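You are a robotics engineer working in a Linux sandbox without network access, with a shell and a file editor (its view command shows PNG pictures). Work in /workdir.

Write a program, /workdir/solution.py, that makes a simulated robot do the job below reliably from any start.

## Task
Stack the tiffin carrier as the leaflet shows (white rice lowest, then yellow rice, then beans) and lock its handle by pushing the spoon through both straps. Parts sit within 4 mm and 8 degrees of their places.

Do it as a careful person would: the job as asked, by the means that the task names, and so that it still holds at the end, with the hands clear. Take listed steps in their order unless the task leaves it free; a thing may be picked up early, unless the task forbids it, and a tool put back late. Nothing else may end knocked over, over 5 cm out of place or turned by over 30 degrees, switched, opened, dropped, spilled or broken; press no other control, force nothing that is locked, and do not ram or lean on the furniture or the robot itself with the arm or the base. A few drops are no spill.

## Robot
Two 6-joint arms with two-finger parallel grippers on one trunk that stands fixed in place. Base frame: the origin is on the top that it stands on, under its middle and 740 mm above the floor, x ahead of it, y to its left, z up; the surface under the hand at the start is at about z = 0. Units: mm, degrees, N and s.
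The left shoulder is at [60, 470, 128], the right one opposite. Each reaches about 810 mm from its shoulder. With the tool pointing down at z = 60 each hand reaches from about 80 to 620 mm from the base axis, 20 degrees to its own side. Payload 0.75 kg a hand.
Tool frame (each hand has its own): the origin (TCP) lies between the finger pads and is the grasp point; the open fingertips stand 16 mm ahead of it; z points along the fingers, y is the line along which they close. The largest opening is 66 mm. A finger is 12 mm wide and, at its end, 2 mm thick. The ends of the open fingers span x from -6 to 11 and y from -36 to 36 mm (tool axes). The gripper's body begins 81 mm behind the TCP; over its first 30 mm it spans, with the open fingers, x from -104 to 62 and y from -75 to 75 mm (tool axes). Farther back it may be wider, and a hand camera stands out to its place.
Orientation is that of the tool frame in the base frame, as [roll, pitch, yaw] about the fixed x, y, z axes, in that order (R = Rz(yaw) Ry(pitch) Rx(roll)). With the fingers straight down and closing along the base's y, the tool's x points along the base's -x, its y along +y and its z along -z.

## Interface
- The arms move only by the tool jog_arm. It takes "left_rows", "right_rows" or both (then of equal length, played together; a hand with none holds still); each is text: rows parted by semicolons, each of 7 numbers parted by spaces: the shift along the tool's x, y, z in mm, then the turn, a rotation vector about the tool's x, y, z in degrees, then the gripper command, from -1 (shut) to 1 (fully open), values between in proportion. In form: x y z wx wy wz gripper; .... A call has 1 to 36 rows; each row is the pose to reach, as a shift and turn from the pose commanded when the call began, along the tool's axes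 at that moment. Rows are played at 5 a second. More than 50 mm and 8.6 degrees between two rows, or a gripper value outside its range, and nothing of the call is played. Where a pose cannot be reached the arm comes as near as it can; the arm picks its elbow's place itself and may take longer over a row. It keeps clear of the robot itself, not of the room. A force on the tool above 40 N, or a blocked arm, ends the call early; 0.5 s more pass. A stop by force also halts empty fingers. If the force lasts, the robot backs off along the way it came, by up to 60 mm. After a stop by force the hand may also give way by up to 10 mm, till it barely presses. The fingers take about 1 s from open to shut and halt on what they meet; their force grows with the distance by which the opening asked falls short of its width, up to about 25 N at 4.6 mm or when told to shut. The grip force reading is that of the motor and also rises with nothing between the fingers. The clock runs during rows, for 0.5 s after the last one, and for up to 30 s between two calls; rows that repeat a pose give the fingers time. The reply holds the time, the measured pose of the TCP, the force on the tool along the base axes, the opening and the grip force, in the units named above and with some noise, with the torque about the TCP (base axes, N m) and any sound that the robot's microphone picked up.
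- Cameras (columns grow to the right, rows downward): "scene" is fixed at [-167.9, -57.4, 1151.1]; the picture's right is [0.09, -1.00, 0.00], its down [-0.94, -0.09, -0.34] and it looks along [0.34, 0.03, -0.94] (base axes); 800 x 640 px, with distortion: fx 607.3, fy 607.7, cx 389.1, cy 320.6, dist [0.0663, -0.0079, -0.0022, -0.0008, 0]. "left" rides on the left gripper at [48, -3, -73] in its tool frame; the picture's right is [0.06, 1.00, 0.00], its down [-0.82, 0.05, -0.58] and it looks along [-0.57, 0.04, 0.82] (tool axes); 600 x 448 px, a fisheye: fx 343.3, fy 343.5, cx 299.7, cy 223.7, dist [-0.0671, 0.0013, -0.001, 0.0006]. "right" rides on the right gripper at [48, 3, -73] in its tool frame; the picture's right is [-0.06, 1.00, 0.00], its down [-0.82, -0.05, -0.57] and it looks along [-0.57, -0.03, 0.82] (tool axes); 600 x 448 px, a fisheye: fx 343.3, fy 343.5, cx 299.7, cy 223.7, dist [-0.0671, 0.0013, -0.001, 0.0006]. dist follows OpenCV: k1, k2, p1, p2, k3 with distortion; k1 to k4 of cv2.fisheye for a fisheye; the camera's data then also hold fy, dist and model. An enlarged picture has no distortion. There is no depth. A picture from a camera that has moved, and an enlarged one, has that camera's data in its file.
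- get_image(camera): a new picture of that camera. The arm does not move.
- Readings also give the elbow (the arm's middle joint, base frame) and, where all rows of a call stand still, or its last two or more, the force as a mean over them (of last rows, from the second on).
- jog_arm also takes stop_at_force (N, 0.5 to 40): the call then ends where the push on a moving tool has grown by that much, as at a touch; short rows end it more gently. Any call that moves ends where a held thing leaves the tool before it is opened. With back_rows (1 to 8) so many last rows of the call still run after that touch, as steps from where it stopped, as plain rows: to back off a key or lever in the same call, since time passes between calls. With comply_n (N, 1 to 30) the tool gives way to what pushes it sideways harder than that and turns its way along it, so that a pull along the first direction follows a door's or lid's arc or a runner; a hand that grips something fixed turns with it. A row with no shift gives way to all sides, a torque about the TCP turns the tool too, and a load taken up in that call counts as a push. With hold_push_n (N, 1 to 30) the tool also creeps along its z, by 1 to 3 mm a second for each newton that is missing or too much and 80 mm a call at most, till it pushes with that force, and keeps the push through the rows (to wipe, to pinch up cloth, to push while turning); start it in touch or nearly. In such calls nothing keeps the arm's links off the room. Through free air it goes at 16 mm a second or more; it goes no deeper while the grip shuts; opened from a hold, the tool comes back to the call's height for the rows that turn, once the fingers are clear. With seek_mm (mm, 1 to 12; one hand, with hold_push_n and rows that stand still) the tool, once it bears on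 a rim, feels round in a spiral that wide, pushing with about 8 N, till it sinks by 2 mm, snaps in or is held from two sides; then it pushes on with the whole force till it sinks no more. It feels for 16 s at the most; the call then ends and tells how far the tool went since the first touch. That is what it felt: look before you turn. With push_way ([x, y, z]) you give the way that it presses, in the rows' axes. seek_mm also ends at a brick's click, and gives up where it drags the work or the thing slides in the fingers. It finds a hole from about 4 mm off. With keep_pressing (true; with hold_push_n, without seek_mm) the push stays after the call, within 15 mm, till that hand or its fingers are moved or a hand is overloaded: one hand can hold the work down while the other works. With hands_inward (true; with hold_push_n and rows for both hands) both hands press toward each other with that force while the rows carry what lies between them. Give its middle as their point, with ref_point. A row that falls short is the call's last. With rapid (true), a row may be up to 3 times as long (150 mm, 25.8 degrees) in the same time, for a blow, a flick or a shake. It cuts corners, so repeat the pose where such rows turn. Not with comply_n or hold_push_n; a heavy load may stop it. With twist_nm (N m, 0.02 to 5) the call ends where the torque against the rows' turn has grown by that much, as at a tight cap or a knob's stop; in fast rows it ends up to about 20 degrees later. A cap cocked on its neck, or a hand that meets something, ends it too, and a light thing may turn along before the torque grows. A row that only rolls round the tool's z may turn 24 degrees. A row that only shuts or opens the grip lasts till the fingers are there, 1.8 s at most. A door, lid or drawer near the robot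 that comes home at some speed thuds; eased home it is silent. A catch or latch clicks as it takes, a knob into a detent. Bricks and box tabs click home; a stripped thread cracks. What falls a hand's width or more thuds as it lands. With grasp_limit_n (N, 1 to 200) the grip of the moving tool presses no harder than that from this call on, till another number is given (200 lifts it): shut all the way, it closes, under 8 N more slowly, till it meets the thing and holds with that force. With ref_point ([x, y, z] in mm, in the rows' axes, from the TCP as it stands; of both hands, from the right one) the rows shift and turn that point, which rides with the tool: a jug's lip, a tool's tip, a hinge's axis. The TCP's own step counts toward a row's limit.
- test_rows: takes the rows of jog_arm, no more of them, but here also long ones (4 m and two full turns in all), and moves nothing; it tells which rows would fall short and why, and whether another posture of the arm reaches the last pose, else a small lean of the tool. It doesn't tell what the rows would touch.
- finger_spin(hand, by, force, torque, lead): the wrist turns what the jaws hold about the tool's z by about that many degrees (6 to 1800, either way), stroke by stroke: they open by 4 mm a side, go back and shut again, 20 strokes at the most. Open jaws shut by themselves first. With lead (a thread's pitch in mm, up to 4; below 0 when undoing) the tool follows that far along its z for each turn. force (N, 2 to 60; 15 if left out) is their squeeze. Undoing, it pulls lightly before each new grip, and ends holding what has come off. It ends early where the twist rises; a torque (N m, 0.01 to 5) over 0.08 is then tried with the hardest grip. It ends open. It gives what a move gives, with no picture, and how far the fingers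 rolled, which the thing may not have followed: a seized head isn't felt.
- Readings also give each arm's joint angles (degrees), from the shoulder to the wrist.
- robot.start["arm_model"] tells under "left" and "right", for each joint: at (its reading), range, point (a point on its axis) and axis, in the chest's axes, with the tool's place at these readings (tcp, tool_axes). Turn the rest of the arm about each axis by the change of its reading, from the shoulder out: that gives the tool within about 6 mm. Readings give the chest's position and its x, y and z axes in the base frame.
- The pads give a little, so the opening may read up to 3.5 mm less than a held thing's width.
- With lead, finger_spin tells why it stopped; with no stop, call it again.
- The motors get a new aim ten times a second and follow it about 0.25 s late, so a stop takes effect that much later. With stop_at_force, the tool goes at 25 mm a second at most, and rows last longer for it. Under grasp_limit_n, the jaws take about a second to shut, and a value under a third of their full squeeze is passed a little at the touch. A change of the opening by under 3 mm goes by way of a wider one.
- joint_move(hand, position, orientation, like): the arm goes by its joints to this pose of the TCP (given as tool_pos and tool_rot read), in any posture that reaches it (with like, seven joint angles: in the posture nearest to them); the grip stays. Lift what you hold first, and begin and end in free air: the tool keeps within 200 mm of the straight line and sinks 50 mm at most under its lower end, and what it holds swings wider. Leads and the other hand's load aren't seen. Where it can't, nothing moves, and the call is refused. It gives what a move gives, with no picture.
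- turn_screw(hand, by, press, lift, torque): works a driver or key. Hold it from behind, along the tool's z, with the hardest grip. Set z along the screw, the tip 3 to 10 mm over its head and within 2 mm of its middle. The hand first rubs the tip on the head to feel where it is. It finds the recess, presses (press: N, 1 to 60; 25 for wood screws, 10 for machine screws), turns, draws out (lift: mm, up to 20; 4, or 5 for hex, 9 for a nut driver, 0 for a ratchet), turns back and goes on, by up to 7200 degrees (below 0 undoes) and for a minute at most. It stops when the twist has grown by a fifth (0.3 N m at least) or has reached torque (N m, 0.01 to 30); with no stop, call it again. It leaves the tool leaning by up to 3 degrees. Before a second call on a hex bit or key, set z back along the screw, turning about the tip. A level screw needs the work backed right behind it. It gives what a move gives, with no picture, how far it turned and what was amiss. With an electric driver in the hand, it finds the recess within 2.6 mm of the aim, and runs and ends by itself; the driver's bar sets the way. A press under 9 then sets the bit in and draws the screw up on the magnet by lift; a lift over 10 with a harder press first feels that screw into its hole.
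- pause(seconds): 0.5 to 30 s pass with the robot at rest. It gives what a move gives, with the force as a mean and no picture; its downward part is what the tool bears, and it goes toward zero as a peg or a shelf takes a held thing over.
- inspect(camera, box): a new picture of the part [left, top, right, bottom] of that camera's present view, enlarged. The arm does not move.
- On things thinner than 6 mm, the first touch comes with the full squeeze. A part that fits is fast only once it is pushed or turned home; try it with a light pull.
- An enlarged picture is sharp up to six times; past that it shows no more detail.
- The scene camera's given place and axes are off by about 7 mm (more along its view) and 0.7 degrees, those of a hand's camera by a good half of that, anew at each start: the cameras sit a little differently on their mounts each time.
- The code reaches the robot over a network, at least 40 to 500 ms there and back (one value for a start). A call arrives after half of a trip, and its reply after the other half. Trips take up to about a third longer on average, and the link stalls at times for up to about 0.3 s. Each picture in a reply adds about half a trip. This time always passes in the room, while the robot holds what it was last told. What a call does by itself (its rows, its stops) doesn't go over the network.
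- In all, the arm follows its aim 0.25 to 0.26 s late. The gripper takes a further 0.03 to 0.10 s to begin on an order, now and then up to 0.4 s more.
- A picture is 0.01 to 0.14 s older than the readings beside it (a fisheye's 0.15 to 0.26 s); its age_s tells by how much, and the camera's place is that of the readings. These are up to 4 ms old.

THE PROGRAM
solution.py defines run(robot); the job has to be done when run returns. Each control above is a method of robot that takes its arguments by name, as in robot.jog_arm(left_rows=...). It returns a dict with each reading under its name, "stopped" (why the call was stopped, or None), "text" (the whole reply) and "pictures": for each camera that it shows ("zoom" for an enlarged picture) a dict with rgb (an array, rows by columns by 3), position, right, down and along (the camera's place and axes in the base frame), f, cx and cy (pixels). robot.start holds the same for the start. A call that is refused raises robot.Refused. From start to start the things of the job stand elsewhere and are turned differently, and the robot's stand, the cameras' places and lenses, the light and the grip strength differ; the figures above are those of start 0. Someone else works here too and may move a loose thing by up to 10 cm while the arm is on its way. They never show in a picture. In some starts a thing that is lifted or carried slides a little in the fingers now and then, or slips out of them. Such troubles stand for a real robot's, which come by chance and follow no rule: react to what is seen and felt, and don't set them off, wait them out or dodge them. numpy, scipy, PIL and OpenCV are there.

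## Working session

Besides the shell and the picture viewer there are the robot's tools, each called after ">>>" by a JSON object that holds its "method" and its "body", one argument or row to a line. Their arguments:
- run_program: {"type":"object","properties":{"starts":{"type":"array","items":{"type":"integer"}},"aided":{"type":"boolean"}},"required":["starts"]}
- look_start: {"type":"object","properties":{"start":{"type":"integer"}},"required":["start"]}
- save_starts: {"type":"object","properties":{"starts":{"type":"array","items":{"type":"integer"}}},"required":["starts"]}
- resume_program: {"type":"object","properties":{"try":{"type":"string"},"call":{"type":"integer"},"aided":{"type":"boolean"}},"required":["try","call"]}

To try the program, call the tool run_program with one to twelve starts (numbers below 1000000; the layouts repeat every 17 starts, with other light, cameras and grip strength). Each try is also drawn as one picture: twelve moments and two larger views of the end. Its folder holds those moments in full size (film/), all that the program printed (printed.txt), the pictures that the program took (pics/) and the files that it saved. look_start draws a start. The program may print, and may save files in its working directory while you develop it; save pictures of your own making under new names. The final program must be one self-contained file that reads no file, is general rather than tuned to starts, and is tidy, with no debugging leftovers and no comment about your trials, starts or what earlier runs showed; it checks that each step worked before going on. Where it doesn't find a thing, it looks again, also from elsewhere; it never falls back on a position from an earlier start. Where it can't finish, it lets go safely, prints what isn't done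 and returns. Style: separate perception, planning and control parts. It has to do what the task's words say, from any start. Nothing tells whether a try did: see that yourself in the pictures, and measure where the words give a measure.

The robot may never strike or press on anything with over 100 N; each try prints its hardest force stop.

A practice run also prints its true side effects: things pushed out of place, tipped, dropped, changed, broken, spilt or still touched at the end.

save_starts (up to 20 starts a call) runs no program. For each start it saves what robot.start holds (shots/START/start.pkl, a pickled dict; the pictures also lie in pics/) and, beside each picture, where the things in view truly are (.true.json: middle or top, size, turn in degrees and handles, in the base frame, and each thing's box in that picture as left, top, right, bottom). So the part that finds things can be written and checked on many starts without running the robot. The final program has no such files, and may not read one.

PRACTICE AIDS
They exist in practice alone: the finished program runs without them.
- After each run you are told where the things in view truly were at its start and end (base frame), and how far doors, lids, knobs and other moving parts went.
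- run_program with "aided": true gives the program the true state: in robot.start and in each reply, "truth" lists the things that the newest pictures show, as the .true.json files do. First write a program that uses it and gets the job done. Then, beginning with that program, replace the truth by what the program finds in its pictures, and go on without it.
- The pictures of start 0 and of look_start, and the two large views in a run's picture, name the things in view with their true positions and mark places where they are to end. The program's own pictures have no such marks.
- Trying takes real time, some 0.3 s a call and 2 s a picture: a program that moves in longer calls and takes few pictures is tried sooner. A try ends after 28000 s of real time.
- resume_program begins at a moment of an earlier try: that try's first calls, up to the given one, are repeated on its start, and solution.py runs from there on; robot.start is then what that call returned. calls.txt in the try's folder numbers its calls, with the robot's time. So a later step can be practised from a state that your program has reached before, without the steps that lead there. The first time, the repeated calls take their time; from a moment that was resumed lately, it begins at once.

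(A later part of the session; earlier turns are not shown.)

View /tmp/m.png

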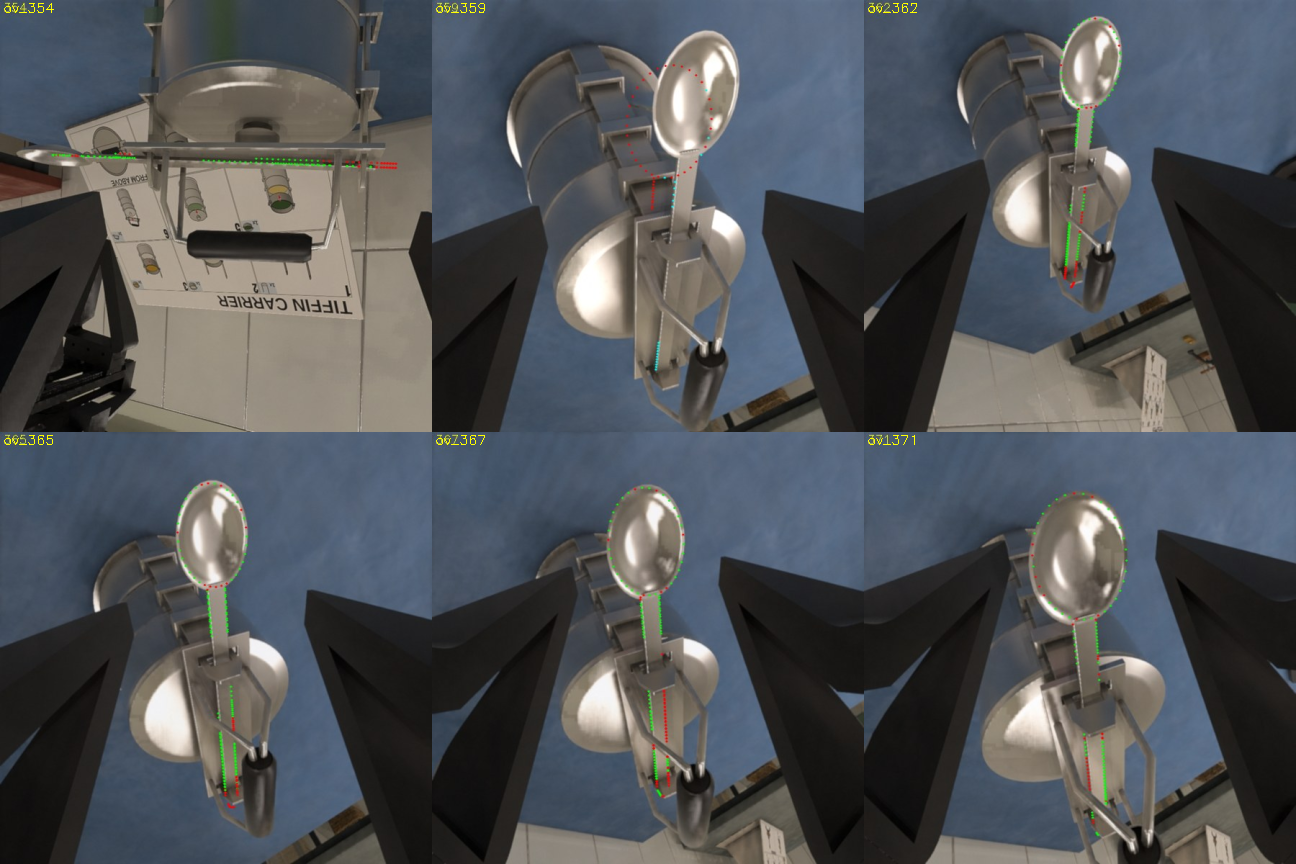

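```bash
cd /workdir && wc -l src/*.py && cat src/80_job.py
```

```text
   34 src/00_head.py
  192 src/10_geom.py
  196 src/20_things.py
   61 src/25_kin.py
  204 src/30_fit.py
  244 src/40_room.py
  188 src/50_find.py
  296 src/60_plan.py
  130 src/70_arm.py
   88 src/75_bench.py
  460 src/80_job.py
 2093 total
# ----------------------------------------------------------------------------
# Control: handling one part
# ----------------------------------------------------------------------------

MOVED = variance(12, 12, 0, 0, 0, 8)              # a thing shoved along the table
PUSHED = variance(4, 4, 0.5, 0.8, 0.8, 2.5)       # the carrier, when a part has caught on it
SETTLED = variance(1, 1, 1.5, 1.5, 1.5, 1.5)      # a part, when the fingers let go
LODGED = variance(5, 5, 5, 6, 6, 6)               # a part that has fallen into the carrier
SLID = variance(1, 0.3, 1, 0.5, 2, 0.5)           # a part between the pads, in the tool's axes
STRAP_TIPS = box_corners((-STRAP_OUT, STRAP_OUT), (-9, 9), (HOLE_LOW - 5, STRAP_TOP))


class Handling:
    """One hand's dealings with one part, while the other hand watches."""

    ASKEW = variance([0] * 6)     # how far the part may lie from flat

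    def __init__(self, bench, part, hand, spot):
        self.bench, self.room, self.eyes, self.arm = bench, bench.room, bench.eyes, bench.arms[hand]
        self.part, self.name, self.hand, self.watcher = part, part.name, hand, other(hand)
        self.spot = spot      # where the part can be put back
        self.home = None      # where it is to go, in the frame's axes
        self.start = None     # where it sets out for there

    # Taking it

    def pick(self, transfer):
        tool = transfer.source.pose @ transfer.grip
        grip = inverse(self.room.pose(self.name)) @ tool
        self.bench.park(self.watcher)
        self.bench.go(self.hand, tool @ shift(0, 0, -APPROACH), self.part.opening)
        self.room.loosen(self.name, self.ASKEW)
        self.sight(APPROACH)
        self.arm.slide(self.room.pose(self.name) @ grip @ shift(0, 0, -28))
        self.sight(28)
        self.close_on(grip)
        if not self.withdraw():
            self.arm.lift(LIFT + 8, pace=5)
        self.check_hold()

    def sight(self, back):
        """See the part ahead of the open fingers, or draw back."""
        before = self.room.pose(self.name)
        seen = self.eyes.look(self.hand, [self.name], margin=20, jolts={self.name: MOVED})
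        drift = to_step(inverse(before) @ self.room.pose(self.name))
        if not seen or norm(drift[:3]) > 30 or (abs(drift[5]) > 12 and self.part is not LID):
            self.arm.slide(self.room.tool(self.hand) @ shift(0, 0, back - APPROACH))
            raise Trouble(f"the {self.name} is not where it was")

    def close_on(self, grip):
        room, arm, name, hand = self.room, self.arm, self.name, self.hand
        tolerance = np.array([3.0, 2.0, 1.8, 2.0, 3.0, 3.0])
        arm.slide(room.pose(name) @ grip)
        for _ in range(3):
            self.sight(0)
            step = to_step(inverse(room.tool(hand)) @ room.pose(name) @ grip)
            if (np.abs(step) < tolerance).all() or arm.presses:
                break
            arm.nudge(room.tool(hand), step, tolerance)
        arm.ease()
        if not self.part.widths[0] < arm.set_jaws(0) < self.part.widths[1]:
            arm.set_jaws(self.part.opening)
            arm.slide(room.tool(hand) @ shift(0, 0, -APPROACH))
            raise Trouble(f"the fingers missed the {name}")
        room.hand_over(name, hand)
        room.loosen(name, SETTLED)
        room.loosen((hand, "play"), Room.PLAY / 2)

    # Holding it

    def grip(self):
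        return inverse(self.room.poses[self.name])

    def slid(self, size):
        return about(self.grip() @ shift(0, 0, 8), SLID * size ** 2)

    def holds(self):
        return self.arm.load == self.name and self.room.opening[self.hand] > EMPTY

    def check_hold(self):
        """See how the part lies in the fingers."""
        self.room.loosen(self.name, self.slid(0.2))
        if not (self.holds() and self.eyes.look(self.hand, [self.name], jolts={self.name: self.slid(3)})):
            raise Trouble(f"the {self.name} is not held as it should be")

    def best_site(self, sites):
        return GripPlanner(self.part, obstacles_for(self.room, self.part)).site(self.hand, self.grip(), sites)

    def release(self, back):
        self.room.hand_over(self.name, None)
        self.arm.set_jaws(self.part.opening)
        self.arm.unload()
        self.room.loosen(self.name, SETTLED)
        self.room.loosen((self.hand, "play"), Room.PLAY / 2)
        self.arm.slide(self.room.tool(self.hand) @ shift(0, 0, -back), pace=5)

    def set_down(self, spot):
        """Stand the held part on the table."""
        spot = self.best_site(table_sites(self.part, spot)).pose
        self.bench.go(self.hand, shift(0, 0, LIFT) @ spot @ self.grip())
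        self.check_hold()
        self.arm.slide(shift(0, 0, 10) @ spot @ self.grip(), pace=5)
        self.arm.unload()
        self.arm.slide(shift(0, 0, -4) @ spot @ self.grip(), pace=2.5, touching=True)
        self.arm.ease()
        self.release(APPROACH)
        T = self.room.pose(self.name)
        self.room.put(self.name, shift(*(T - spot)[:2, 3], 0) @ spot, variance(4, 4, 0.5, 1, 0.5, 3))
        self.sight(APPROACH)

    # Steering it by sight, in the frame's axes

    def in_carrier(self):
        return inverse(self.room.pose("frame")) @ self.room.pose(self.name)

    def miss(self, goal, point=np.eye(4)):
        """The step that would bring a point of the part to where it is with the part at its goal."""
        return to_step(inverse(self.in_carrier() @ point) @ goal @ point)

    def move(self, goal, **options):
        self.arm.slide(self.room.pose("frame") @ goal @ self.grip(), **options)

    def focus(self):
        return np.r_[self.room.skin(self.name), apply(self.room.pose("frame"), STRAP_TIPS)]

    def watch(self, own=True):
        """Look at the held part and the straps, with one or both cameras."""
        room, name = self.room, self.name
        if not self.holds():
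            raise Trouble(f"the {name} has left the hand")
        room.loosen(name, self.slid(0.2))
        room.loosen("frame", PUSHED / 20 ** 2)
        names, jolts = [*room.stack()[-1:], "frame", name], {name: self.slid(3), "frame": PUSHED}
        seen = self.eyes.look(self.watcher, names, self.focus(), jolts=jolts)
        if own or name not in seen or "frame" not in seen:
            seen += self.eyes.look(self.hand, names[::-1], self.focus(), jolts=jolts)
        if name not in seen or not set(names[:-1]) & set(seen):
            raise Trouble(f"the {name} and the frame are not both to be seen")

    def steer(self, goal, tolerance, point=np.eye(4), tries=6, own=False):
        """Nudge the part till it is seen at the goal."""
        tolerance = np.array(tolerance, float)
        for attempt in range(tries + 1):
            self.watch(own or attempt == 0)
            step = self.miss(goal, point)
            if (np.abs(step) < tolerance * (1 + attempt / 10)).all():
                return True
            if attempt < tries:
                self.arm.nudge(self.room.pose(self.name) @ point, step, tolerance)
        return False

    # Bringing it to the carrier

    def post_watcher(self, site):
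        """Bring the free hand to where its camera sees the part go in, from beside the straps."""
        frame = self.room.pose("frame")
        sweep = [arm_bodies(self.hand, joints(self.hand, T), self.part.opening) for T in site.tools(self.grip())]
        if self.part is SPOON:
            points = np.concatenate([apply(T, box_corners((SPOON_TIP, -50), (0,), (0,))) for T in site.way])
            height = 0.35
        else:
            points = apply(frame, np.r_[ring(52, STRAP_TOP + 10, 8), ring(52, self.part.seat + 30, 8)])
            height = 0.5
        points = np.r_[points, apply(frame, STRAP_TIPS)]
        options = [(cost + 2.5 * (way @ frame[:3, 0]) ** 2 + 2 * abs(way[2] - height), T) for cost, T, way
                   in viewpoints(self.watcher, apply(frame, (0, 0, 165)), (250, 310, 380, 460), (20, 30, 42, 55))]
        self.bench.look_from(self.watcher, options, points, sweep[0] + sweep[-2],
                             sum(sweep, []) + [(self.part.shape, T) for T in site.way])

    def frame_stands(self):
        """Whether the watcher sees the frame about where it was."""
        room = self.room
        before = room.pose("frame")
        seen = self.eyes.look(self.watcher, ["frame", *room.stack()[-1:]], margin=25, jolts={"frame": MOVED})
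        return "frame" in seen and norm(to_step(inverse(before) @ room.pose("frame"))) < 25

    def line_up(self):
        """Bring the part before the carrier, and the watcher beside it."""
        for _ in range(4):
            site = self.best_site(carrier_sites(self.part, self.room.pose("frame")))
            self.home, self.start = (inverse(self.room.pose("frame")) @ T for T in (site.pose, site.way[0]))
            self.post_watcher(site)
            if self.frame_stands():
                self.check_hold()
                post = self.room.tool(self.watcher)
                self.bench.go(self.hand, self.room.pose("frame") @ self.start @ self.grip())
                if not alike(post, self.room.tool(self.watcher)):
                    self.post_watcher(site)
                if self.frame_stands():
                    return
            self.bench.search("frame")
        raise Trouble("the frame does not stay in its place")

    def insert(self):
        self.line_up()
        self.enter()
        for _ in range(4):
            self.seat()
            grip = self.regrip()
            self.release(BACK_OFF)
            if self.in_place():
                return self.rise()
            self.close_on(grip)
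        raise Trouble(f"the {self.name} does not come to its place")

    def in_place(self):
        """Look at the part that was let go in the carrier. If it sits well, it goes with the frame."""
        room, name = self.room, self.name
        seen = sum((self.eyes.look(hand, ["frame", *room.stack()[-1:], name], self.focus(),
                                   jolts={name: SETTLED * 4, "frame": PUSHED}) for hand in (self.watcher, self.hand)), [])
        if name not in seen:
            raise Trouble(f"the {name} is not to be seen in the carrier")
        if self.part is LID and self.bench.finder.beans_show(self.watcher):
            raise Trouble("the lid does not cover the beans")
        if self.sits():
            room.hand_over(name, "frame")
        return name in room.stack()

    def rise(self):
        self.arm.lift(max(STRAP_TOP + 25 - self.room.tool(self.hand)[2, 3], 15), pace=10)

    # After trouble

    def withdraw(self):
        """Draw the held part out of the carrier, a stride at a time. Tell whether it was in there."""
        T, way = self.in_carrier(), self.way_out()
        count = int(np.ceil(norm(way) / 35))
        for stride in range(1, count + 1):
            self.move(shift(*way * stride / count) @ T, pace=5)
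        return count > 0

    def recover(self):
        """Get the hand clear and the part standing where it is known to be."""
        room, name = self.room, self.name
        if self.holds():
            self.withdraw()
            return self.set_down(self.spot)
        if self.arm.load:
            self.release(BACK_OFF)
        self.rise()
        T = room.pose(name)
        if norm(self.in_carrier()[:2, 3]) < 190 and T[2, 3] > 1:
            guesses = [(name, room.pose("frame") @ guess) for guess in self.lodgings()]
            if any(self.bench.finder.identify(hand, guesses, LODGED) for hand in (self.watcher, self.hand)):
                with contextlib.suppress(Trouble):
                    return self.in_place()
        room.put(name, standing(*T[:2, 3], heading(T[:3, 0])), MOVED)
        self.bench.search(name)

    def abandon(self):
        """Let go of the part on the table, or else on whatever is below it."""
        if self.holds():
            with contextlib.suppress(Trouble):
                self.recover()
        if self.holds():
            with contextlib.suppress(Trouble):
                drop = self.room.skin(self.name)[:, 2].min()
                self.arm.slide(shift(0, 0, -drop) @ self.room.tool(self.hand), pace=5, touching=True, stop_at_force=10)
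            self.release(BACK_OFF)
        self.rise()


class Threading(Handling):
    """A tier, the lid or the handle goes down between and over the straps."""

    def at(self, z):
        return shift(0, 0, z - self.part.seat) @ self.home

    def tolerance(self, across, along, height, tilt, yaw):
        """For the lid any turn will do, and its axes are not those of the straps."""
        return (across, across, height, tilt, tilt, 90) if self.part is LID else (across, along, height, 1.3 * tilt, tilt, yaw)

    def enter(self):
        entry, seat = self.part.entry, self.part.seat
        self.steer(self.at(STRAP_TOP + 9), self.tolerance(1.5, 3, 3.5, 1.5, 2.7))
        for _ in range(6):
            self.move(self.at(entry + 5), pace=4)
            self.steer(self.at(entry + 5), self.tolerance(0.9, 1.8, 2.5, 1.5, 1.8), shift(0, 0, STRAP_TOP - entry))
            self.move(self.at(entry - 13), pace=3, touching=True)
            self.watch()
            if apply(self.in_carrier(), ring(56, 0))[:, 2].max() < entry - 4:
                break
        else:
            raise Trouble(f"the {self.name} does not go over the straps")
        for z in np.linspace(entry - 13, seat + 8, int((entry - seat + 20) / 42) + 1)[1:-1]:
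            self.move(self.at(z), pace=5)
            self.steer(self.at(z), self.tolerance(1.5, 1.5, 5, 2, 2.7), tries=2)

    def seat(self):
        seat = self.part.seat
        for _ in range(3):
            self.move(self.at(seat + 8), pace=5)
            self.steer(self.at(seat + 8), self.tolerance(1.2, 1.2, 4, 2, 2.7), tries=3)
            self.arm.unload()
            self.move(self.at(seat - 3), pace=2.5, touching=True)
            self.watch()
            if self.in_carrier()[2, 3] < seat + 2.5:
                return

    def regrip(self):
        return self.grip()

    def sits(self):
        T = self.in_carrier()
        return norm(T[:2, 3]) < 3.5 and abs(T[2, 3] - self.part.seat) < 1.8 and tilt_of(T) < 2

    def way_out(self):
        place = self.in_carrier()[:3, 3]
        return (STRAP_TOP + 18 - place[2]) * Z * (norm(place[:2]) < 40 and place[2] < STRAP_TOP + 10)

    def lodgings(self):
        """Where the part may have come to rest in the carrier."""
        return [shift(0, 0, z) for z in np.arange(self.part.seat, STRAP_TOP + 5, 10)]


class Locking(Handling):
    """The spoon, held by its stem, goes through the holes of both straps, and is pushed home by its bowl."""

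    ASKEW = variance(0, 0, 4, 1.5, 2, 0)
    TIP = shift(SPOON_TIP, 0, 0)
    STRIDE, END = 28.0, SPOON_TIP + SPOON_HOME

    def at(self, x, above=0.0):
        """The spoon's pose with its tip that far before the carrier's axis."""
        share = (x - self.END) / (SPOON_WAIT - self.END)
        return shift(0, 0, above) @ self.home @ from_step(share * to_step(inverse(self.home) @ self.start))

    def tip(self):
        """The tip, from the middle of the line through both holes."""
        return apply(shift(SPOON_HOME, 0, 0) @ inverse(self.home) @ self.in_carrier(), self.TIP[:3, 3])

    def focus(self):
        skin = self.room.skin(self.name)
        return np.r_[skin[SPOON.shape.skin[:, 0] < 0], apply(self.room.pose("frame"), STRAP_TIPS)]

    def push(self, x, pace=3):
        """Move the tip on to x, and tell whether it got there with the carrier standing still."""
        top = apply(self.room.pose("frame"), (0, 0, HOLE_LOW))
        self.move(self.at(x), pace=pace)
        self.watch()
        return self.tip()[0] < x + 5 and norm(apply(self.room.pose("frame"), (0, 0, HOLE_LOW)) - top) < 3.5

    def aim(self, x, above=0.0, tries=5):
        return self.steer(self.at(x, above), (2.2, 1.5, 0.9 + above / 4, 6, 0.9, 1.2), self.TIP, tries, own=True)

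    def mount_ledge(self):
        """Bring the tip from well above onto the end of the handle's plate, which lies before the first hole."""
        self.move(self.at(PLATE_END + 7, 4), pace=4)
        self.aim(PLATE_END + 7, 4)
        self.move(self.at(STRAP_OUT + 5, 4), pace=3)

    def pierce(self, face):
        """Bring the tip through the strap whose near side is at x = face."""
        for _ in range(8):
            if self.tip()[0] > PLATE_END or (face > 0 and self.tip()[2] < -3.5):
                self.mount_ledge()
            elif self.aim(face + 4) and self.push(face - 9) and (np.abs(self.tip()[1:]) < (5, 4)).all():
                return
            else:
                self.move(self.at(face + 5, 1), pace=3)
            self.watch()
        raise Trouble("the spoon does not go through the strap")

    def advance(self, x):
        """Slide the spoon on through the holes that it is in, a stride at a time."""
        for _ in range(10):
            goal = max(self.tip()[0] - self.STRIDE, x)
            if not self.push(goal, pace=4):
                self.aim(self.tip()[0] + 8, tries=3)
            elif goal == x:
                return
        raise Trouble("the spoon sticks")

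    def enter(self):
        self.watch()
        self.pierce(STRAP_OUT)
        self.advance(-STRAP_IN + 8)
        self.pierce(-STRAP_IN)

    def held_at(self):
        return apply(self.grip(), FINGERTIP)[0]

    def seat(self):
        if self.held_at() + SPOON_HOME > FINGER_STOP:
            self.advance(self.END)
            self.steer(self.at(self.END, -1), (1.2, 3, 3, 8, 3, 3))

    def regrip(self):
        return shift(SPOON_BOWL - self.held_at(), 0, 0) @ self.grip()

    def sits(self):
        return any((np.abs(self.miss(turn(Z, a) @ shift(SPOON_HOME, 0, SPOON.seat))) < (3, 3.5, 3.5, 15, 4, 4)).all()
                   for a in (0, 180))

    def way_out(self):
        T = self.in_carrier()
        middle = apply(inverse(T), (0, 0, HOLE_LOW + 4))
        depth = middle[0] + PLATE_END - SPOON_TIP
        return T[:3, 0] * (depth + 16) * (depth > -10 and abs(middle[1]) < 20 and T[2, 3] > HOLE_LOW - 40)

    def lodgings(self):
        """The spoon may lie where it was, or hang from the end of the plate."""
        T = self.in_carrier()
        edge = turn(Z, heading(T[:3, 0])) @ shift(PLATE_END, 0, HOLE_LOW)
        return [edge @ turn(Y, angle) @ inverse(edge) @ T for angle in range(0, 57, 8)]


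# ----------------------------------------------------------------------------
# Control: the job
# ----------------------------------------------------------------------------

def obstacles_for(room, part):
    return room.things(but=[part.name] + ["block"] * (part is SPOON))


def add_part(bench, part):
    """Bring one part from the table into the carrier, by way of another spot if need be."""
    room, handling, failed = bench.room, None, []
    spot = room.pose(part.name)
    for _ in range(12):
        try:
            if handling:
                handling.recover()
            handling = None
            if part.name not in room.stack():
                T = room.pose(part.name)
                if T[2, 3] < 30 and tilt_of(T) < 4:
                    spot = T
                transfer, last = GripPlanner(part, obstacles_for(room, part), failed).next_transfer(
                    table_sites(part, T), carrier_sites(part, room.pose("frame")))
                failed.append(transfer)
                handling = (Locking if part is SPOON else Threading)(bench, part, transfer.hand, spot)
                handling.pick(transfer)
                handling.insert() if last else handling.set_down(transfer.target.pose)
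                handling = None
                failed.pop()
        except Trouble as trouble:
            print(f"Trouble with the {part.name}: {trouble}")
        if part.name in room.stack():
            return
    if handling:
        handling.abandon()
    raise Trouble(f"the {part.name} could not be brought into the carrier")


def run(robot):
    bench = Bench(robot)
    try:
        for hand in HANDS:
            bench.eyes.calibrate(hand)
        bench.survey(set(SHAPES) - {"block"})
        for part in PARTS:
            add_part(bench, part)
    except Trouble as trouble:
        print("Giving up:", trouble)
    for hand in HANDS:
        with contextlib.suppress(Trouble):
            bench.park(hand)
    missing = [part.name for part in PARTS if part.name not in bench.room.stack()]
    print("Not in the carrier: " + ", ".join(missing) if missing else "The carrier is stacked and locked.")
```

```bash
cd /workdir && cat src/00_head.py src/10_geom.py src/20_things.py src/25_kin.py
```

```text
"""Stack a tiffin carrier and lock its handle with the spoon.

Parts of the program:
  geometry    poses, twists and the shapes of the things
  perception  pictures, edge fitting and a filter that keeps the room's state
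  planning    arm kinematics, clearances, grasps and viewpoints
  control     arm motion, picking, threading and the job itself

Lengths are in mm, angles in degrees unless a name says otherwise.
"""
import contextlib
import copy
import functools
import itertools

import cv2
import numpy as np
from scipy.sparse.csgraph import dijkstra
from scipy.spatial import ConvexHull
from scipy.spatial.transform import Rotation

X, Y, Z = np.eye(3)
HANDS = ("left", "right")
FAR = 45.0


class Trouble(Exception):
    """A step did not work out."""


class NoWay(Trouble):
    """An arm cannot get to where it should."""


# ----------------------------------------------------------------------------
# Geometry
# ----------------------------------------------------------------------------

def pose(rotation=None, position=(0, 0, 0)):
    T = np.eye(4)
    if rotation is not None:
        T[:3, :3] = rotation
    T[:3, 3] = position
    return T


def shift(x, y, z):
    return pose(None, (x, y, z))


def turn(axis, degrees):
    x, y, z = axis
    K = np.array([[0, -z, y], [z, 0, -x], [-y, x, 0]])
    a = np.radians(degrees)
    return pose(np.eye(3) + np.sin(a) * K + (1 - np.cos(a)) * K @ K)


def standing(x, y, yaw, z=0.0):
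    return shift(x, y, z) @ turn(Z, yaw)


def inverse(T):
    return pose(T[:3, :3].T, -T[:3, :3].T @ T[:3, 3])


def apply(T, points):
    return np.asarray(points, float) @ T[:3, :3].T + T[:3, 3]


def from_step(step):
    """Pose of a step: a shift followed by a rotation vector in degrees."""
    return pose(Rotation.from_rotvec(step[3:], degrees=True).as_matrix(), step[:3])


def to_step(T):
    return np.r_[T[:3, 3], Rotation.from_matrix(T[:3, :3]).as_rotvec(degrees=True)]


def carry_step(T):
    """Matrix that takes a small step in frame T to the same step in T's parent."""
    R = T[:3, :3]
    A = np.zeros((6, 6))
    A[:3, :3] = A[3:, 3:] = R
    A[:3, 3:] = np.cross(T[:3, 3], R.T).T * np.radians(1)
    return A


def unit(v):
    v = np.asarray(v, float)
    return v / (np.linalg.norm(v, axis=-1, keepdims=True) + 1e-12)


def norm(v):
    return float(np.linalg.norm(v))


def heading(v):
    return float(np.degrees(np.arctan2(v[1], v[0])))


def wrap(angle, period=360.0):
    return (angle + period / 2) % period - period / 2


def tilt_of(T):
    return float(np.degrees(np.arccos(np.clip(T[2, 2], -1, 1))))


def box_corners(x, y, z):
    return np.array(list(itertools.product(x, y, z)), float)


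def ring(radius, z, count=24):
    a = np.arange(count) * 2 * np.pi / count
    return np.c_[radius * np.cos(a), radius * np.sin(a), np.full(count, float(z))]


class Shape:
    """A rigid body as visible edges and as convex solids that hide and collide."""

    def __init__(self):
        self.points = np.zeros((0, 3))
        self.tangents = np.zeros((0, 3))
        self.rods = []
        self.solids = []
        self.skin = np.zeros((0, 3))
        self.low, self.high = np.full(3, np.inf), np.full(3, -np.inf)

    def _add(self, points, tangents):
        self.points = np.r_[self.points, points]
        self.tangents = np.r_[self.tangents, np.broadcast_to(unit(tangents), points.shape)]

    def path(self, corners, closed=False, spacing=3.0):
        corners = np.asarray(corners, float)
        ends = np.roll(corners, -1, 0) if closed else corners[1:]
        for a, b in zip(corners, ends):
            length = norm(b - a)
            count = int(max(length / spacing, min(length / 1.3, 6)) + 0.5) or 1
            self._add(a + np.outer((np.arange(count) + 0.5) / count, b - a), b - a)

    def oval(self, radius, z, x=0.0, width=None, spacing=3.0):
        width = width or radius
        count = int(max(np.pi * (radius + width) / spacing, 32))
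        a = np.arange(count) * 2 * np.pi / count
        self._add(np.c_[x + radius * np.cos(a), width * np.sin(a), np.full(count, float(z))],
                  np.c_[-radius * np.sin(a), width * np.cos(a), np.zeros(count)])

    def cut(self, outline, depth):
        """Edges of a flat outline drawn out along `depth`."""
        outline = np.asarray(outline, float)
        self.path(outline, closed=True)
        self.path(outline + depth, closed=True)
        for corner in outline:
            self.path([corner, corner + depth])

    def solid(self, corners):
        hull = ConvexHull(np.asarray(corners, float))
        planes = hull.equations
        self.solids.append(planes[np.unique(planes.round(3), axis=0, return_index=True)[1]])
        skin = [self.skin]
        for face in hull.points[hull.simplices]:
            for a, b in zip(face, np.roll(face, 1, 0)):
                skin.append(np.linspace(a, b, int(norm(b - a) / 12) + 2))
        skin = np.concatenate(skin)
        self.skin = skin[np.unique((skin / 6).round(), axis=0, return_index=True)[1]]
        self.low, self.high = np.minimum(self.low, hull.min_bound), np.maximum(self.high, hull.max_bound)

    def block(self, x, y, z):
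        self.solid(box_corners(x, y, z))

    def rod(self, a, b, radius):
        """A cylinder: its outline depends on where it is seen from."""
        a, b = np.array(a, float), np.array(b, float)
        self.rods.append((a, b, radius))
        along = unit(b - a)
        side = unit(np.cross(along, X if abs(along[0]) < 0.9 else Y))
        section = ring(radius, 0, 24 if radius > 5 else 6) @ np.array([side, np.cross(along, side), along])
        self.solid(np.r_[a + section, b + section])

    def edges(self, eye):
        """Edge points and their directions, for an eye in the shape's frame."""
        points, tangents = [self.points], [self.tangents]
        for a, b, radius in self.rods:
            along = unit(b - a)
            away = eye - a - along * ((eye - a) @ along)
            cosine = radius / norm(away)
            if cosine < 0.98:
                count = int(norm(b - a) / 2.5) + 1
                spine = a + np.outer((np.arange(count) + 0.5) / count, b - a) + radius * cosine * unit(away)
                side = radius * np.sqrt(1 - cosine ** 2) * np.cross(along, unit(away))
                points += [spine + side, spine - side]
                tangents.append(np.tile(along, (2 * count, 1)))
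        return np.concatenate(points), np.concatenate(tangents)

    def hides(self, eye, points, margin):
        """Which sight lines pass through a solid grown by `margin`."""
        hidden = np.zeros(len(points), bool)
        for planes in self.solids:
            at_eye = planes[:, :3] @ eye + planes[:, 3] - margin
            rate = (points - eye) @ planes[:, :3].T
            rate[np.abs(rate) < 1e-9] = 1e-9
            crossing = -at_eye / rate
            enter = np.where(rate < 0, crossing, 0).max(1, initial=0)
            leave = np.where(rate > 0, crossing, 1).min(1, initial=1)
            hidden |= enter < leave
        return hidden

    def gap(self, points):
        """About how far the nearest of the points is from the solids, up to FAR."""
        points = points[((points > self.low - FAR) & (points < self.high + FAR)).all(1)]
        if not len(points):
            return FAR
        return min([FAR] + [(points @ p[:, :3].T + p[:, 3]).max(1).min() for p in self.solids])


def clearance(bodies, others):
    """Least distance, up to FAR, between two lists of (shape, pose)."""
    least = FAR
    for (a, A), (b, B) in itertools.product(bodies, others):
        between = inverse(A) @ B
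        apart = norm(apply(between, b.low + b.high) + between[:3, 3] - a.low - a.high) / 2
        if apart < (norm(a.high - a.low) + norm(b.high - b.low)) / 2 + least:
            least = min(least, a.gap(apply(between, b.skin)), b.gap(apply(inverse(between), a.skin)))
    return least


# ----------------------------------------------------------------------------
# Geometry: the things and the robot
# ----------------------------------------------------------------------------

STRAP_TOP = 185.0
STRAP_IN, STRAP_OUT = 55.0, 57.5
HOLE_LOW, HOLE_HIGH = 168.0, 174.0
LOOP_DROP = 16.9      # underside of a tier's loops, below its rim
PLATE_END = 66.0
ROLLER_Z = 50.3
SPOON_TIP, SPOON_STEM, SPOON_BOWL = -99.5, 42.0, 79.0
SPOON_HOME = 13.0     # the spoon's middle, from the carrier's axis toward its bowl
SPOON_WAIT = 79.0     # its tip, from that axis, before it goes in
FINGER_STOP = 78.0    # how near to that axis the fingers may bring it
FINGERTIP = np.array([2.5, 0.0, 16.0])
EMPTY = 0.7           # jaws that shut further than this hold nothing


def frame_shape():
    s = Shape()
    s.oval(57.7, 0)
    s.oval(57.7, 3)
    s.solid(np.r_[ring(57.7, 0), ring(57.7, 3)])
    half = [(9, 3), (9, 177), (5, STRAP_TOP)]
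    outline = half + [(-y, z) for y, z in half[::-1]]
    hole = [(5.6, HOLE_LOW), (5.6, HOLE_HIGH), (-5.6, HOLE_HIGH), (-5.6, HOLE_LOW)]
    for k in (1, -1):
        x = (k * STRAP_IN, k * STRAP_OUT)
        for cut in (outline, hole):
            s.cut([(x[0], y, z) for y, z in cut], (x[1] - x[0]) * X)
        s.block(x, (-9, 9), (0, HOLE_LOW))
        s.block(x, (5.6, 9), (HOLE_LOW - 1, 177))
        s.block(x, (-9, -5.6), (HOLE_LOW - 1, 177))
        s.solid(np.r_[box_corners(x, (-9, 9), (HOLE_HIGH, 177)), box_corners(x, (-5, 5), (STRAP_TOP,))])
    return s


def tier_shape(height):
    s = Shape()
    s.oval(52, height)
    s.oval(50.3, height)
    s.oval(51.9, 4)
    s.rod((0, 0, 4), (0, 0, height), 51.9)
    s.solid(np.r_[ring(49, 0), ring(49, 4)])
    z = (height - LOOP_DROP, height - 8.1)
    for k in (1, -1):
        for x, y in ((62, 12.7), (59.7, 10.4)):
            root = np.sqrt(52 ** 2 - y ** 2)
            for level in z:
                s.path([(k * root, y, level), (k * x, y, level), (k * x, -y, level), (k * root, -y, level)])
            for side in (y, -y):
                s.path([(k * x, side, z[0]), (k * x, side, z[1])])
        s.block((k * 59.7, k * 62), (-12.7, 12.7), z)
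        for m in (1, -1):
            s.block((k * 49, k * 62), (m * 10.4, m * 12.7), z)
    return s


def lid_shape():
    s = Shape()
    for radius, z in ((53, 4.4), (53, 6.3), (11.8, 15.1), (11.8, 24)):
        s.oval(radius, z)
    s.rod((0, 0, 15.1), (0, 0, 24), 11.8)
    s.solid(np.r_[ring(53, 4.4), ring(53, 6.3), ring(12, 12)])
    return s


def handle_shape():
    s = Shape()
    s.cut([(PLATE_END, 17, 0), (PLATE_END, -17, 0), (-PLATE_END, -17, 0), (-PLATE_END, 17, 0)], 3 * Z)
    s.block((-53.5, 53.5), (-17, 17), (0, 3))
    s.rod((-30, 0, ROLLER_Z), (30, 0, ROLLER_Z), 7.7)
    for k in (1, -1):
        s.cut([(k * 53.5, 10.2, 0), (k * 59, 10.2, 0), (k * 59, -10.2, 0), (k * 53.5, -10.2, 0)], 3 * Z)
        s.block((k * 59, k * PLATE_END), (-17, 17), (0, 3))
        for m in (1, -1):
            s.block((k * 50, k * PLATE_END), (m * 10.2, m * 17), (0, 3))
            s.rod((k * 44, m * 14, 3), (k * 44, m * 14, 30.2), 1.6)
            s.rod((k * 44, m * 14, 30.2), (k * 39.6, m * 1.8, ROLLER_Z), 1.6)
    return s


def spoon_shape():
    s = Shape()
    half = [(58, 4), (SPOON_TIP + 8.5, 4), (SPOON_TIP, 1.7)]
    top = np.array([(x, y, 0) for x, y in half + [(x, -y) for x, y in half[::-1]]], float)
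    s.path(top)
    s.path(top - 2 * Z)
    s.solid(np.r_[top, top - 2 * Z])
    s.oval(20.7, 0, x=SPOON_BOWL, width=14.25)
    s.solid(np.r_[ring(1, 0, 16) * (20.5, 14, 1), ring(1, -6, 8) * (6, 4, 1)] + SPOON_BOWL * X)
    return s


def boxes(*spans):
    s = Shape()
    for span in spans:
        s.block(*span)
    return s


def leaflet_shape():
    s = Shape()
    s.solid(np.r_[box_corners((-210, 210), (-100, 100), (0,)), box_corners((-210, 210), (35, 100), (268,))])
    return s


def stand_shape():
    """The mast and the bases of both arms."""
    s = Shape()
    s.solid(np.r_[ring(54, 0, 12), ring(54, 95, 12)])
    s.block((-120, 35), (-45, 45), (95, 600))
    for y in (470, -470):
        for radius, top in ((108, 5), (70, 82), (52, 150)):
            s.solid(np.r_[ring(radius, 0, 12), ring(radius, top, 12)] + (60, y, 0))
    return s


@functools.lru_cache(maxsize=None)
def finger_shape(opening):
    s = Shape()
    for k in (1, -1):
        def at(*corners):
            return np.array([(x, k * (opening / 2 + 0.3 + y), z) for x, y, z in corners])

        s.path(at((-16.8, 4, -24), (-2.5, 0, 16), (7.6, 0, 16), (7.6, 1.5, 16), (13.9, 14.6, -14)), spacing=1.5)
        s.solid(at((-2.5, 0, 16), (7.6, 0, 16), (-2.5, 1.5, 16), (7.6, 1.5, 16),
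                   (-16.8, 4, -24), (16, 4, -24), (-14, 18, -24), (16, 18, -24)))
        s.solid(at(*box_corners((-16.8, 16), (4, 18), (-24,)), *box_corners((-25, 28), (5, 26), (-38, -52)),
                   *box_corners((-19, 19), (5, 26), (-70,))))
    return s


FRAME = frame_shape()
BLOCK = boxes(((-55, 55), (-25, 25), (0, 12)), ((-51.5, -41.5), (-25, 25), (12, 24)),
              ((43.5, 53.5), (-25, 25), (12, 24)))
LEAFLET = leaflet_shape()
PALM = boxes(((-20, 22), (-76, 76), (-98, -67)), ((-32, 32), (-45, 45), (-112, -81)),
             ((-104, -30), (-23, 23), (-137, -95)), ((30, 63), (-16, 16), (-112, -70)),
             ((-34, 32), (-32, 32), (-225, -97)))
FOREARM = boxes(((0, 300), (-36, 36), (-36, 36)))
UPPER_ARM = boxes(((-30, 30), (-50, 50), (150, 260)), ((-30, 95), (-55, 55), (260, 335)))
STAND = stand_shape()


def grasp(point, yaw, lean=0.0, roll=0.0):
    """Tool pose with the fingertips at `point`: camera toward `yaw`, fingers leaning that way."""
    return (shift(*point) @ turn(Z, yaw) @ turn(X, roll) @ turn(Y, -lean)
            @ pose(np.diag([-1.0, 1.0, -1.0])) @ shift(*-FINGERTIP))


class Part:
    """One loose part: its shape, its height in the stack and the ways to hold it.

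    `grips` are (cost, tool pose in the part's frame), and hold as well after any
    of the `turns`. `widths` bounds what the jaws meet and `opening` how wide they
    come to it. At the height `entry` the part begins to thread over the straps.
    """

    def __init__(self, name, shape, seat, entry, widths, opening, grips, turns=(0, 180), rest=np.eye(4)):
        self.name, self.shape, self.seat, self.entry, self.rest = name, shape, seat, entry, rest
        self.widths, self.opening, self.grips, self.turns = widths, opening, grips, turns


def tier_part(name, height, seat):
    grips = []
    for angle, side, lean in itertools.product(range(30, 151, 6), (90, -90), range(-40, 41, 8)):
        point = apply(turn(Z, angle), (51.1, 0, height - 12 + abs(lean) / 20))
        grips.append(((lean / 25) ** 2 + ((angle - 90) / 60) ** 2, grasp(point, angle + side, lean)))
    return Part(name, tier_shape(height), seat, STRAP_TOP + LOOP_DROP - height, (EMPTY, 5), 22, grips)


def lid_part():
    grips = [((lean / 25) ** 2, grasp((0, 0, 16), 0, lean) @ shift(0, 0, lean / 15)) for lean in range(0, 41, 8)]
    return Part("lid", lid_shape(), 140.6, STRAP_TOP - 4.4, (18.5, 26.5), 44, grips, turns=range(0, 360, 15))


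def handle_part():
    grips = [((lean / 25) ** 2 + (roll / 20) ** 2, grasp((0, 0, ROLLER_Z), 0, lean, roll) @ shift(0, 0, 9))
             for lean in range(-32, 33, 8) for roll in range(-40, 41, 8)]
    return Part("handle", handle_shape(), HOLE_LOW - 3, STRAP_TOP, (10.5, 18.5), 38, grips)


def spoon_part():
    grips = [(((lean - yaw / 22) / 30) ** 2 + (yaw == 0) + cost, grasp((x, 0, -1), yaw, lean) @ shift(0, 0, depth))
             for x, depth, cost in ((SPOON_STEM, 3.5, 0), (SPOON_BOWL, 5.5, 5))
             for yaw in (0, 180) for lean in range(-40, 41, 4)]
    return Part("spoon", spoon_shape(), HOLE_LOW + 2, None, (5, 31), 48, grips, (0,), shift(0, 0, 4.8) @ turn(Y, -1.6))


TIERS = [tier_part("white rice", 58, 3), tier_part("yellow rice", 50, 57), tier_part("beans", 42, 103)]
LID, HANDLE, SPOON = lid_part(), handle_part(), spoon_part()
PARTS = TIERS + [LID, HANDLE, SPOON]
SHAPES = {"frame": FRAME, "block": BLOCK, "leaflet": LEAFLET, **{part.name: part.shape for part in PARTS}}


# ----------------------------------------------------------------------------
# Geometry: the arms
# ----------------------------------------------------------------------------

SHOULDERS = {"left": np.array([60.0, 470.0, 128.0]), "right": np.array([60.0, -470.0, 128.0])}
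ELBOW = np.array([59.55, 0.0, 300.0])
FOREARM_LENGTH, HAND_LENGTH = 300.0, 199.7
JOINT_AXES = (Z, Y, Y, X, Y, X)
FLANGE = shift(HAND_LENGTH, 0, 0) @ pose([[0, 0, 1], [0, 1, 0], [-1, 0, 0]])
JOINT_LOW = np.array([-165, -80, -64, -110, 12, -162])
JOINT_HIGH = np.array([165, 66, 78, 110, 120, 162])
JOINT_LEVERS = np.array([8.0, 8.0, 6.0, 4.0, 4.0, 2.2])   # about the most that one degree moves anything


def joint_frames(hand, q):
    T, frames = shift(*SHOULDERS[hand]), []
    for index, (axis, angle) in enumerate(zip(JOINT_AXES, q)):
        if index in (2, 3):
            T = T @ shift(*(ELBOW if index == 2 else FOREARM_LENGTH * X))
        T = T @ turn(axis, angle)
        frames.append(T)
    return frames


def tool_pose(hand, q):
    return joint_frames(hand, q)[-1] @ FLANGE


def joint_steps(hand, q):
    """Columns: the step of the tool, in the base frame, for one degree of each joint."""
    return np.array([carry_step(T)[:, 3:] @ axis for T, axis in zip(joint_frames(hand, q), JOINT_AXES)]).T


def joints(hand, T):
    """Joint angles for a tool pose; out of reach, the elbow comes out straight."""
    wrist = T[:3, 3] - HAND_LENGTH * T[:3, 2] - SHOULDERS[hand]
    upper, crook = norm(ELBOW), np.arctan2(ELBOW[0], ELBOW[2])
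    bend = np.arccos(np.clip((wrist @ wrist - upper ** 2 - FOREARM_LENGTH ** 2) / (2 * upper * FOREARM_LENGTH), -1, 1))
    lift = (np.arctan2(np.hypot(*wrist[:2]), wrist[2]) - crook
            - np.arctan2(FOREARM_LENGTH * np.sin(bend), upper + FOREARM_LENGTH * np.cos(bend)))
    q = [heading(wrist), np.degrees(lift), np.degrees(bend + crook) - 90]
    R = (turn(Z, q[0]) @ turn(Y, q[1] + q[2]))[:3, :3].T @ T[:3, :3] @ FLANGE[:3, :3].T
    return np.r_[q, np.degrees([np.arctan2(R[1, 0], -R[2, 0]), np.arccos(np.clip(R[0, 0], -1, 1)),
                                np.arctan2(R[0, 1], R[0, 2])])]


def joint_margin(q):
    return float(np.minimum(q - JOINT_LOW, JOINT_HIGH - q).min())


def arm_bodies(hand, q, opening):
    """The fingers, palm, forearm and upper arm as (shape, pose)."""
    frames = joint_frames(hand, q)
    tool = frames[-1] @ FLANGE
    return [(finger_shape(round(opening)), tool), (PALM, tool), (FOREARM, frames[2]), (UPPER_ARM, frames[1])]


def other(hand):
    return HANDS[1 - HANDS.index(hand)]
```

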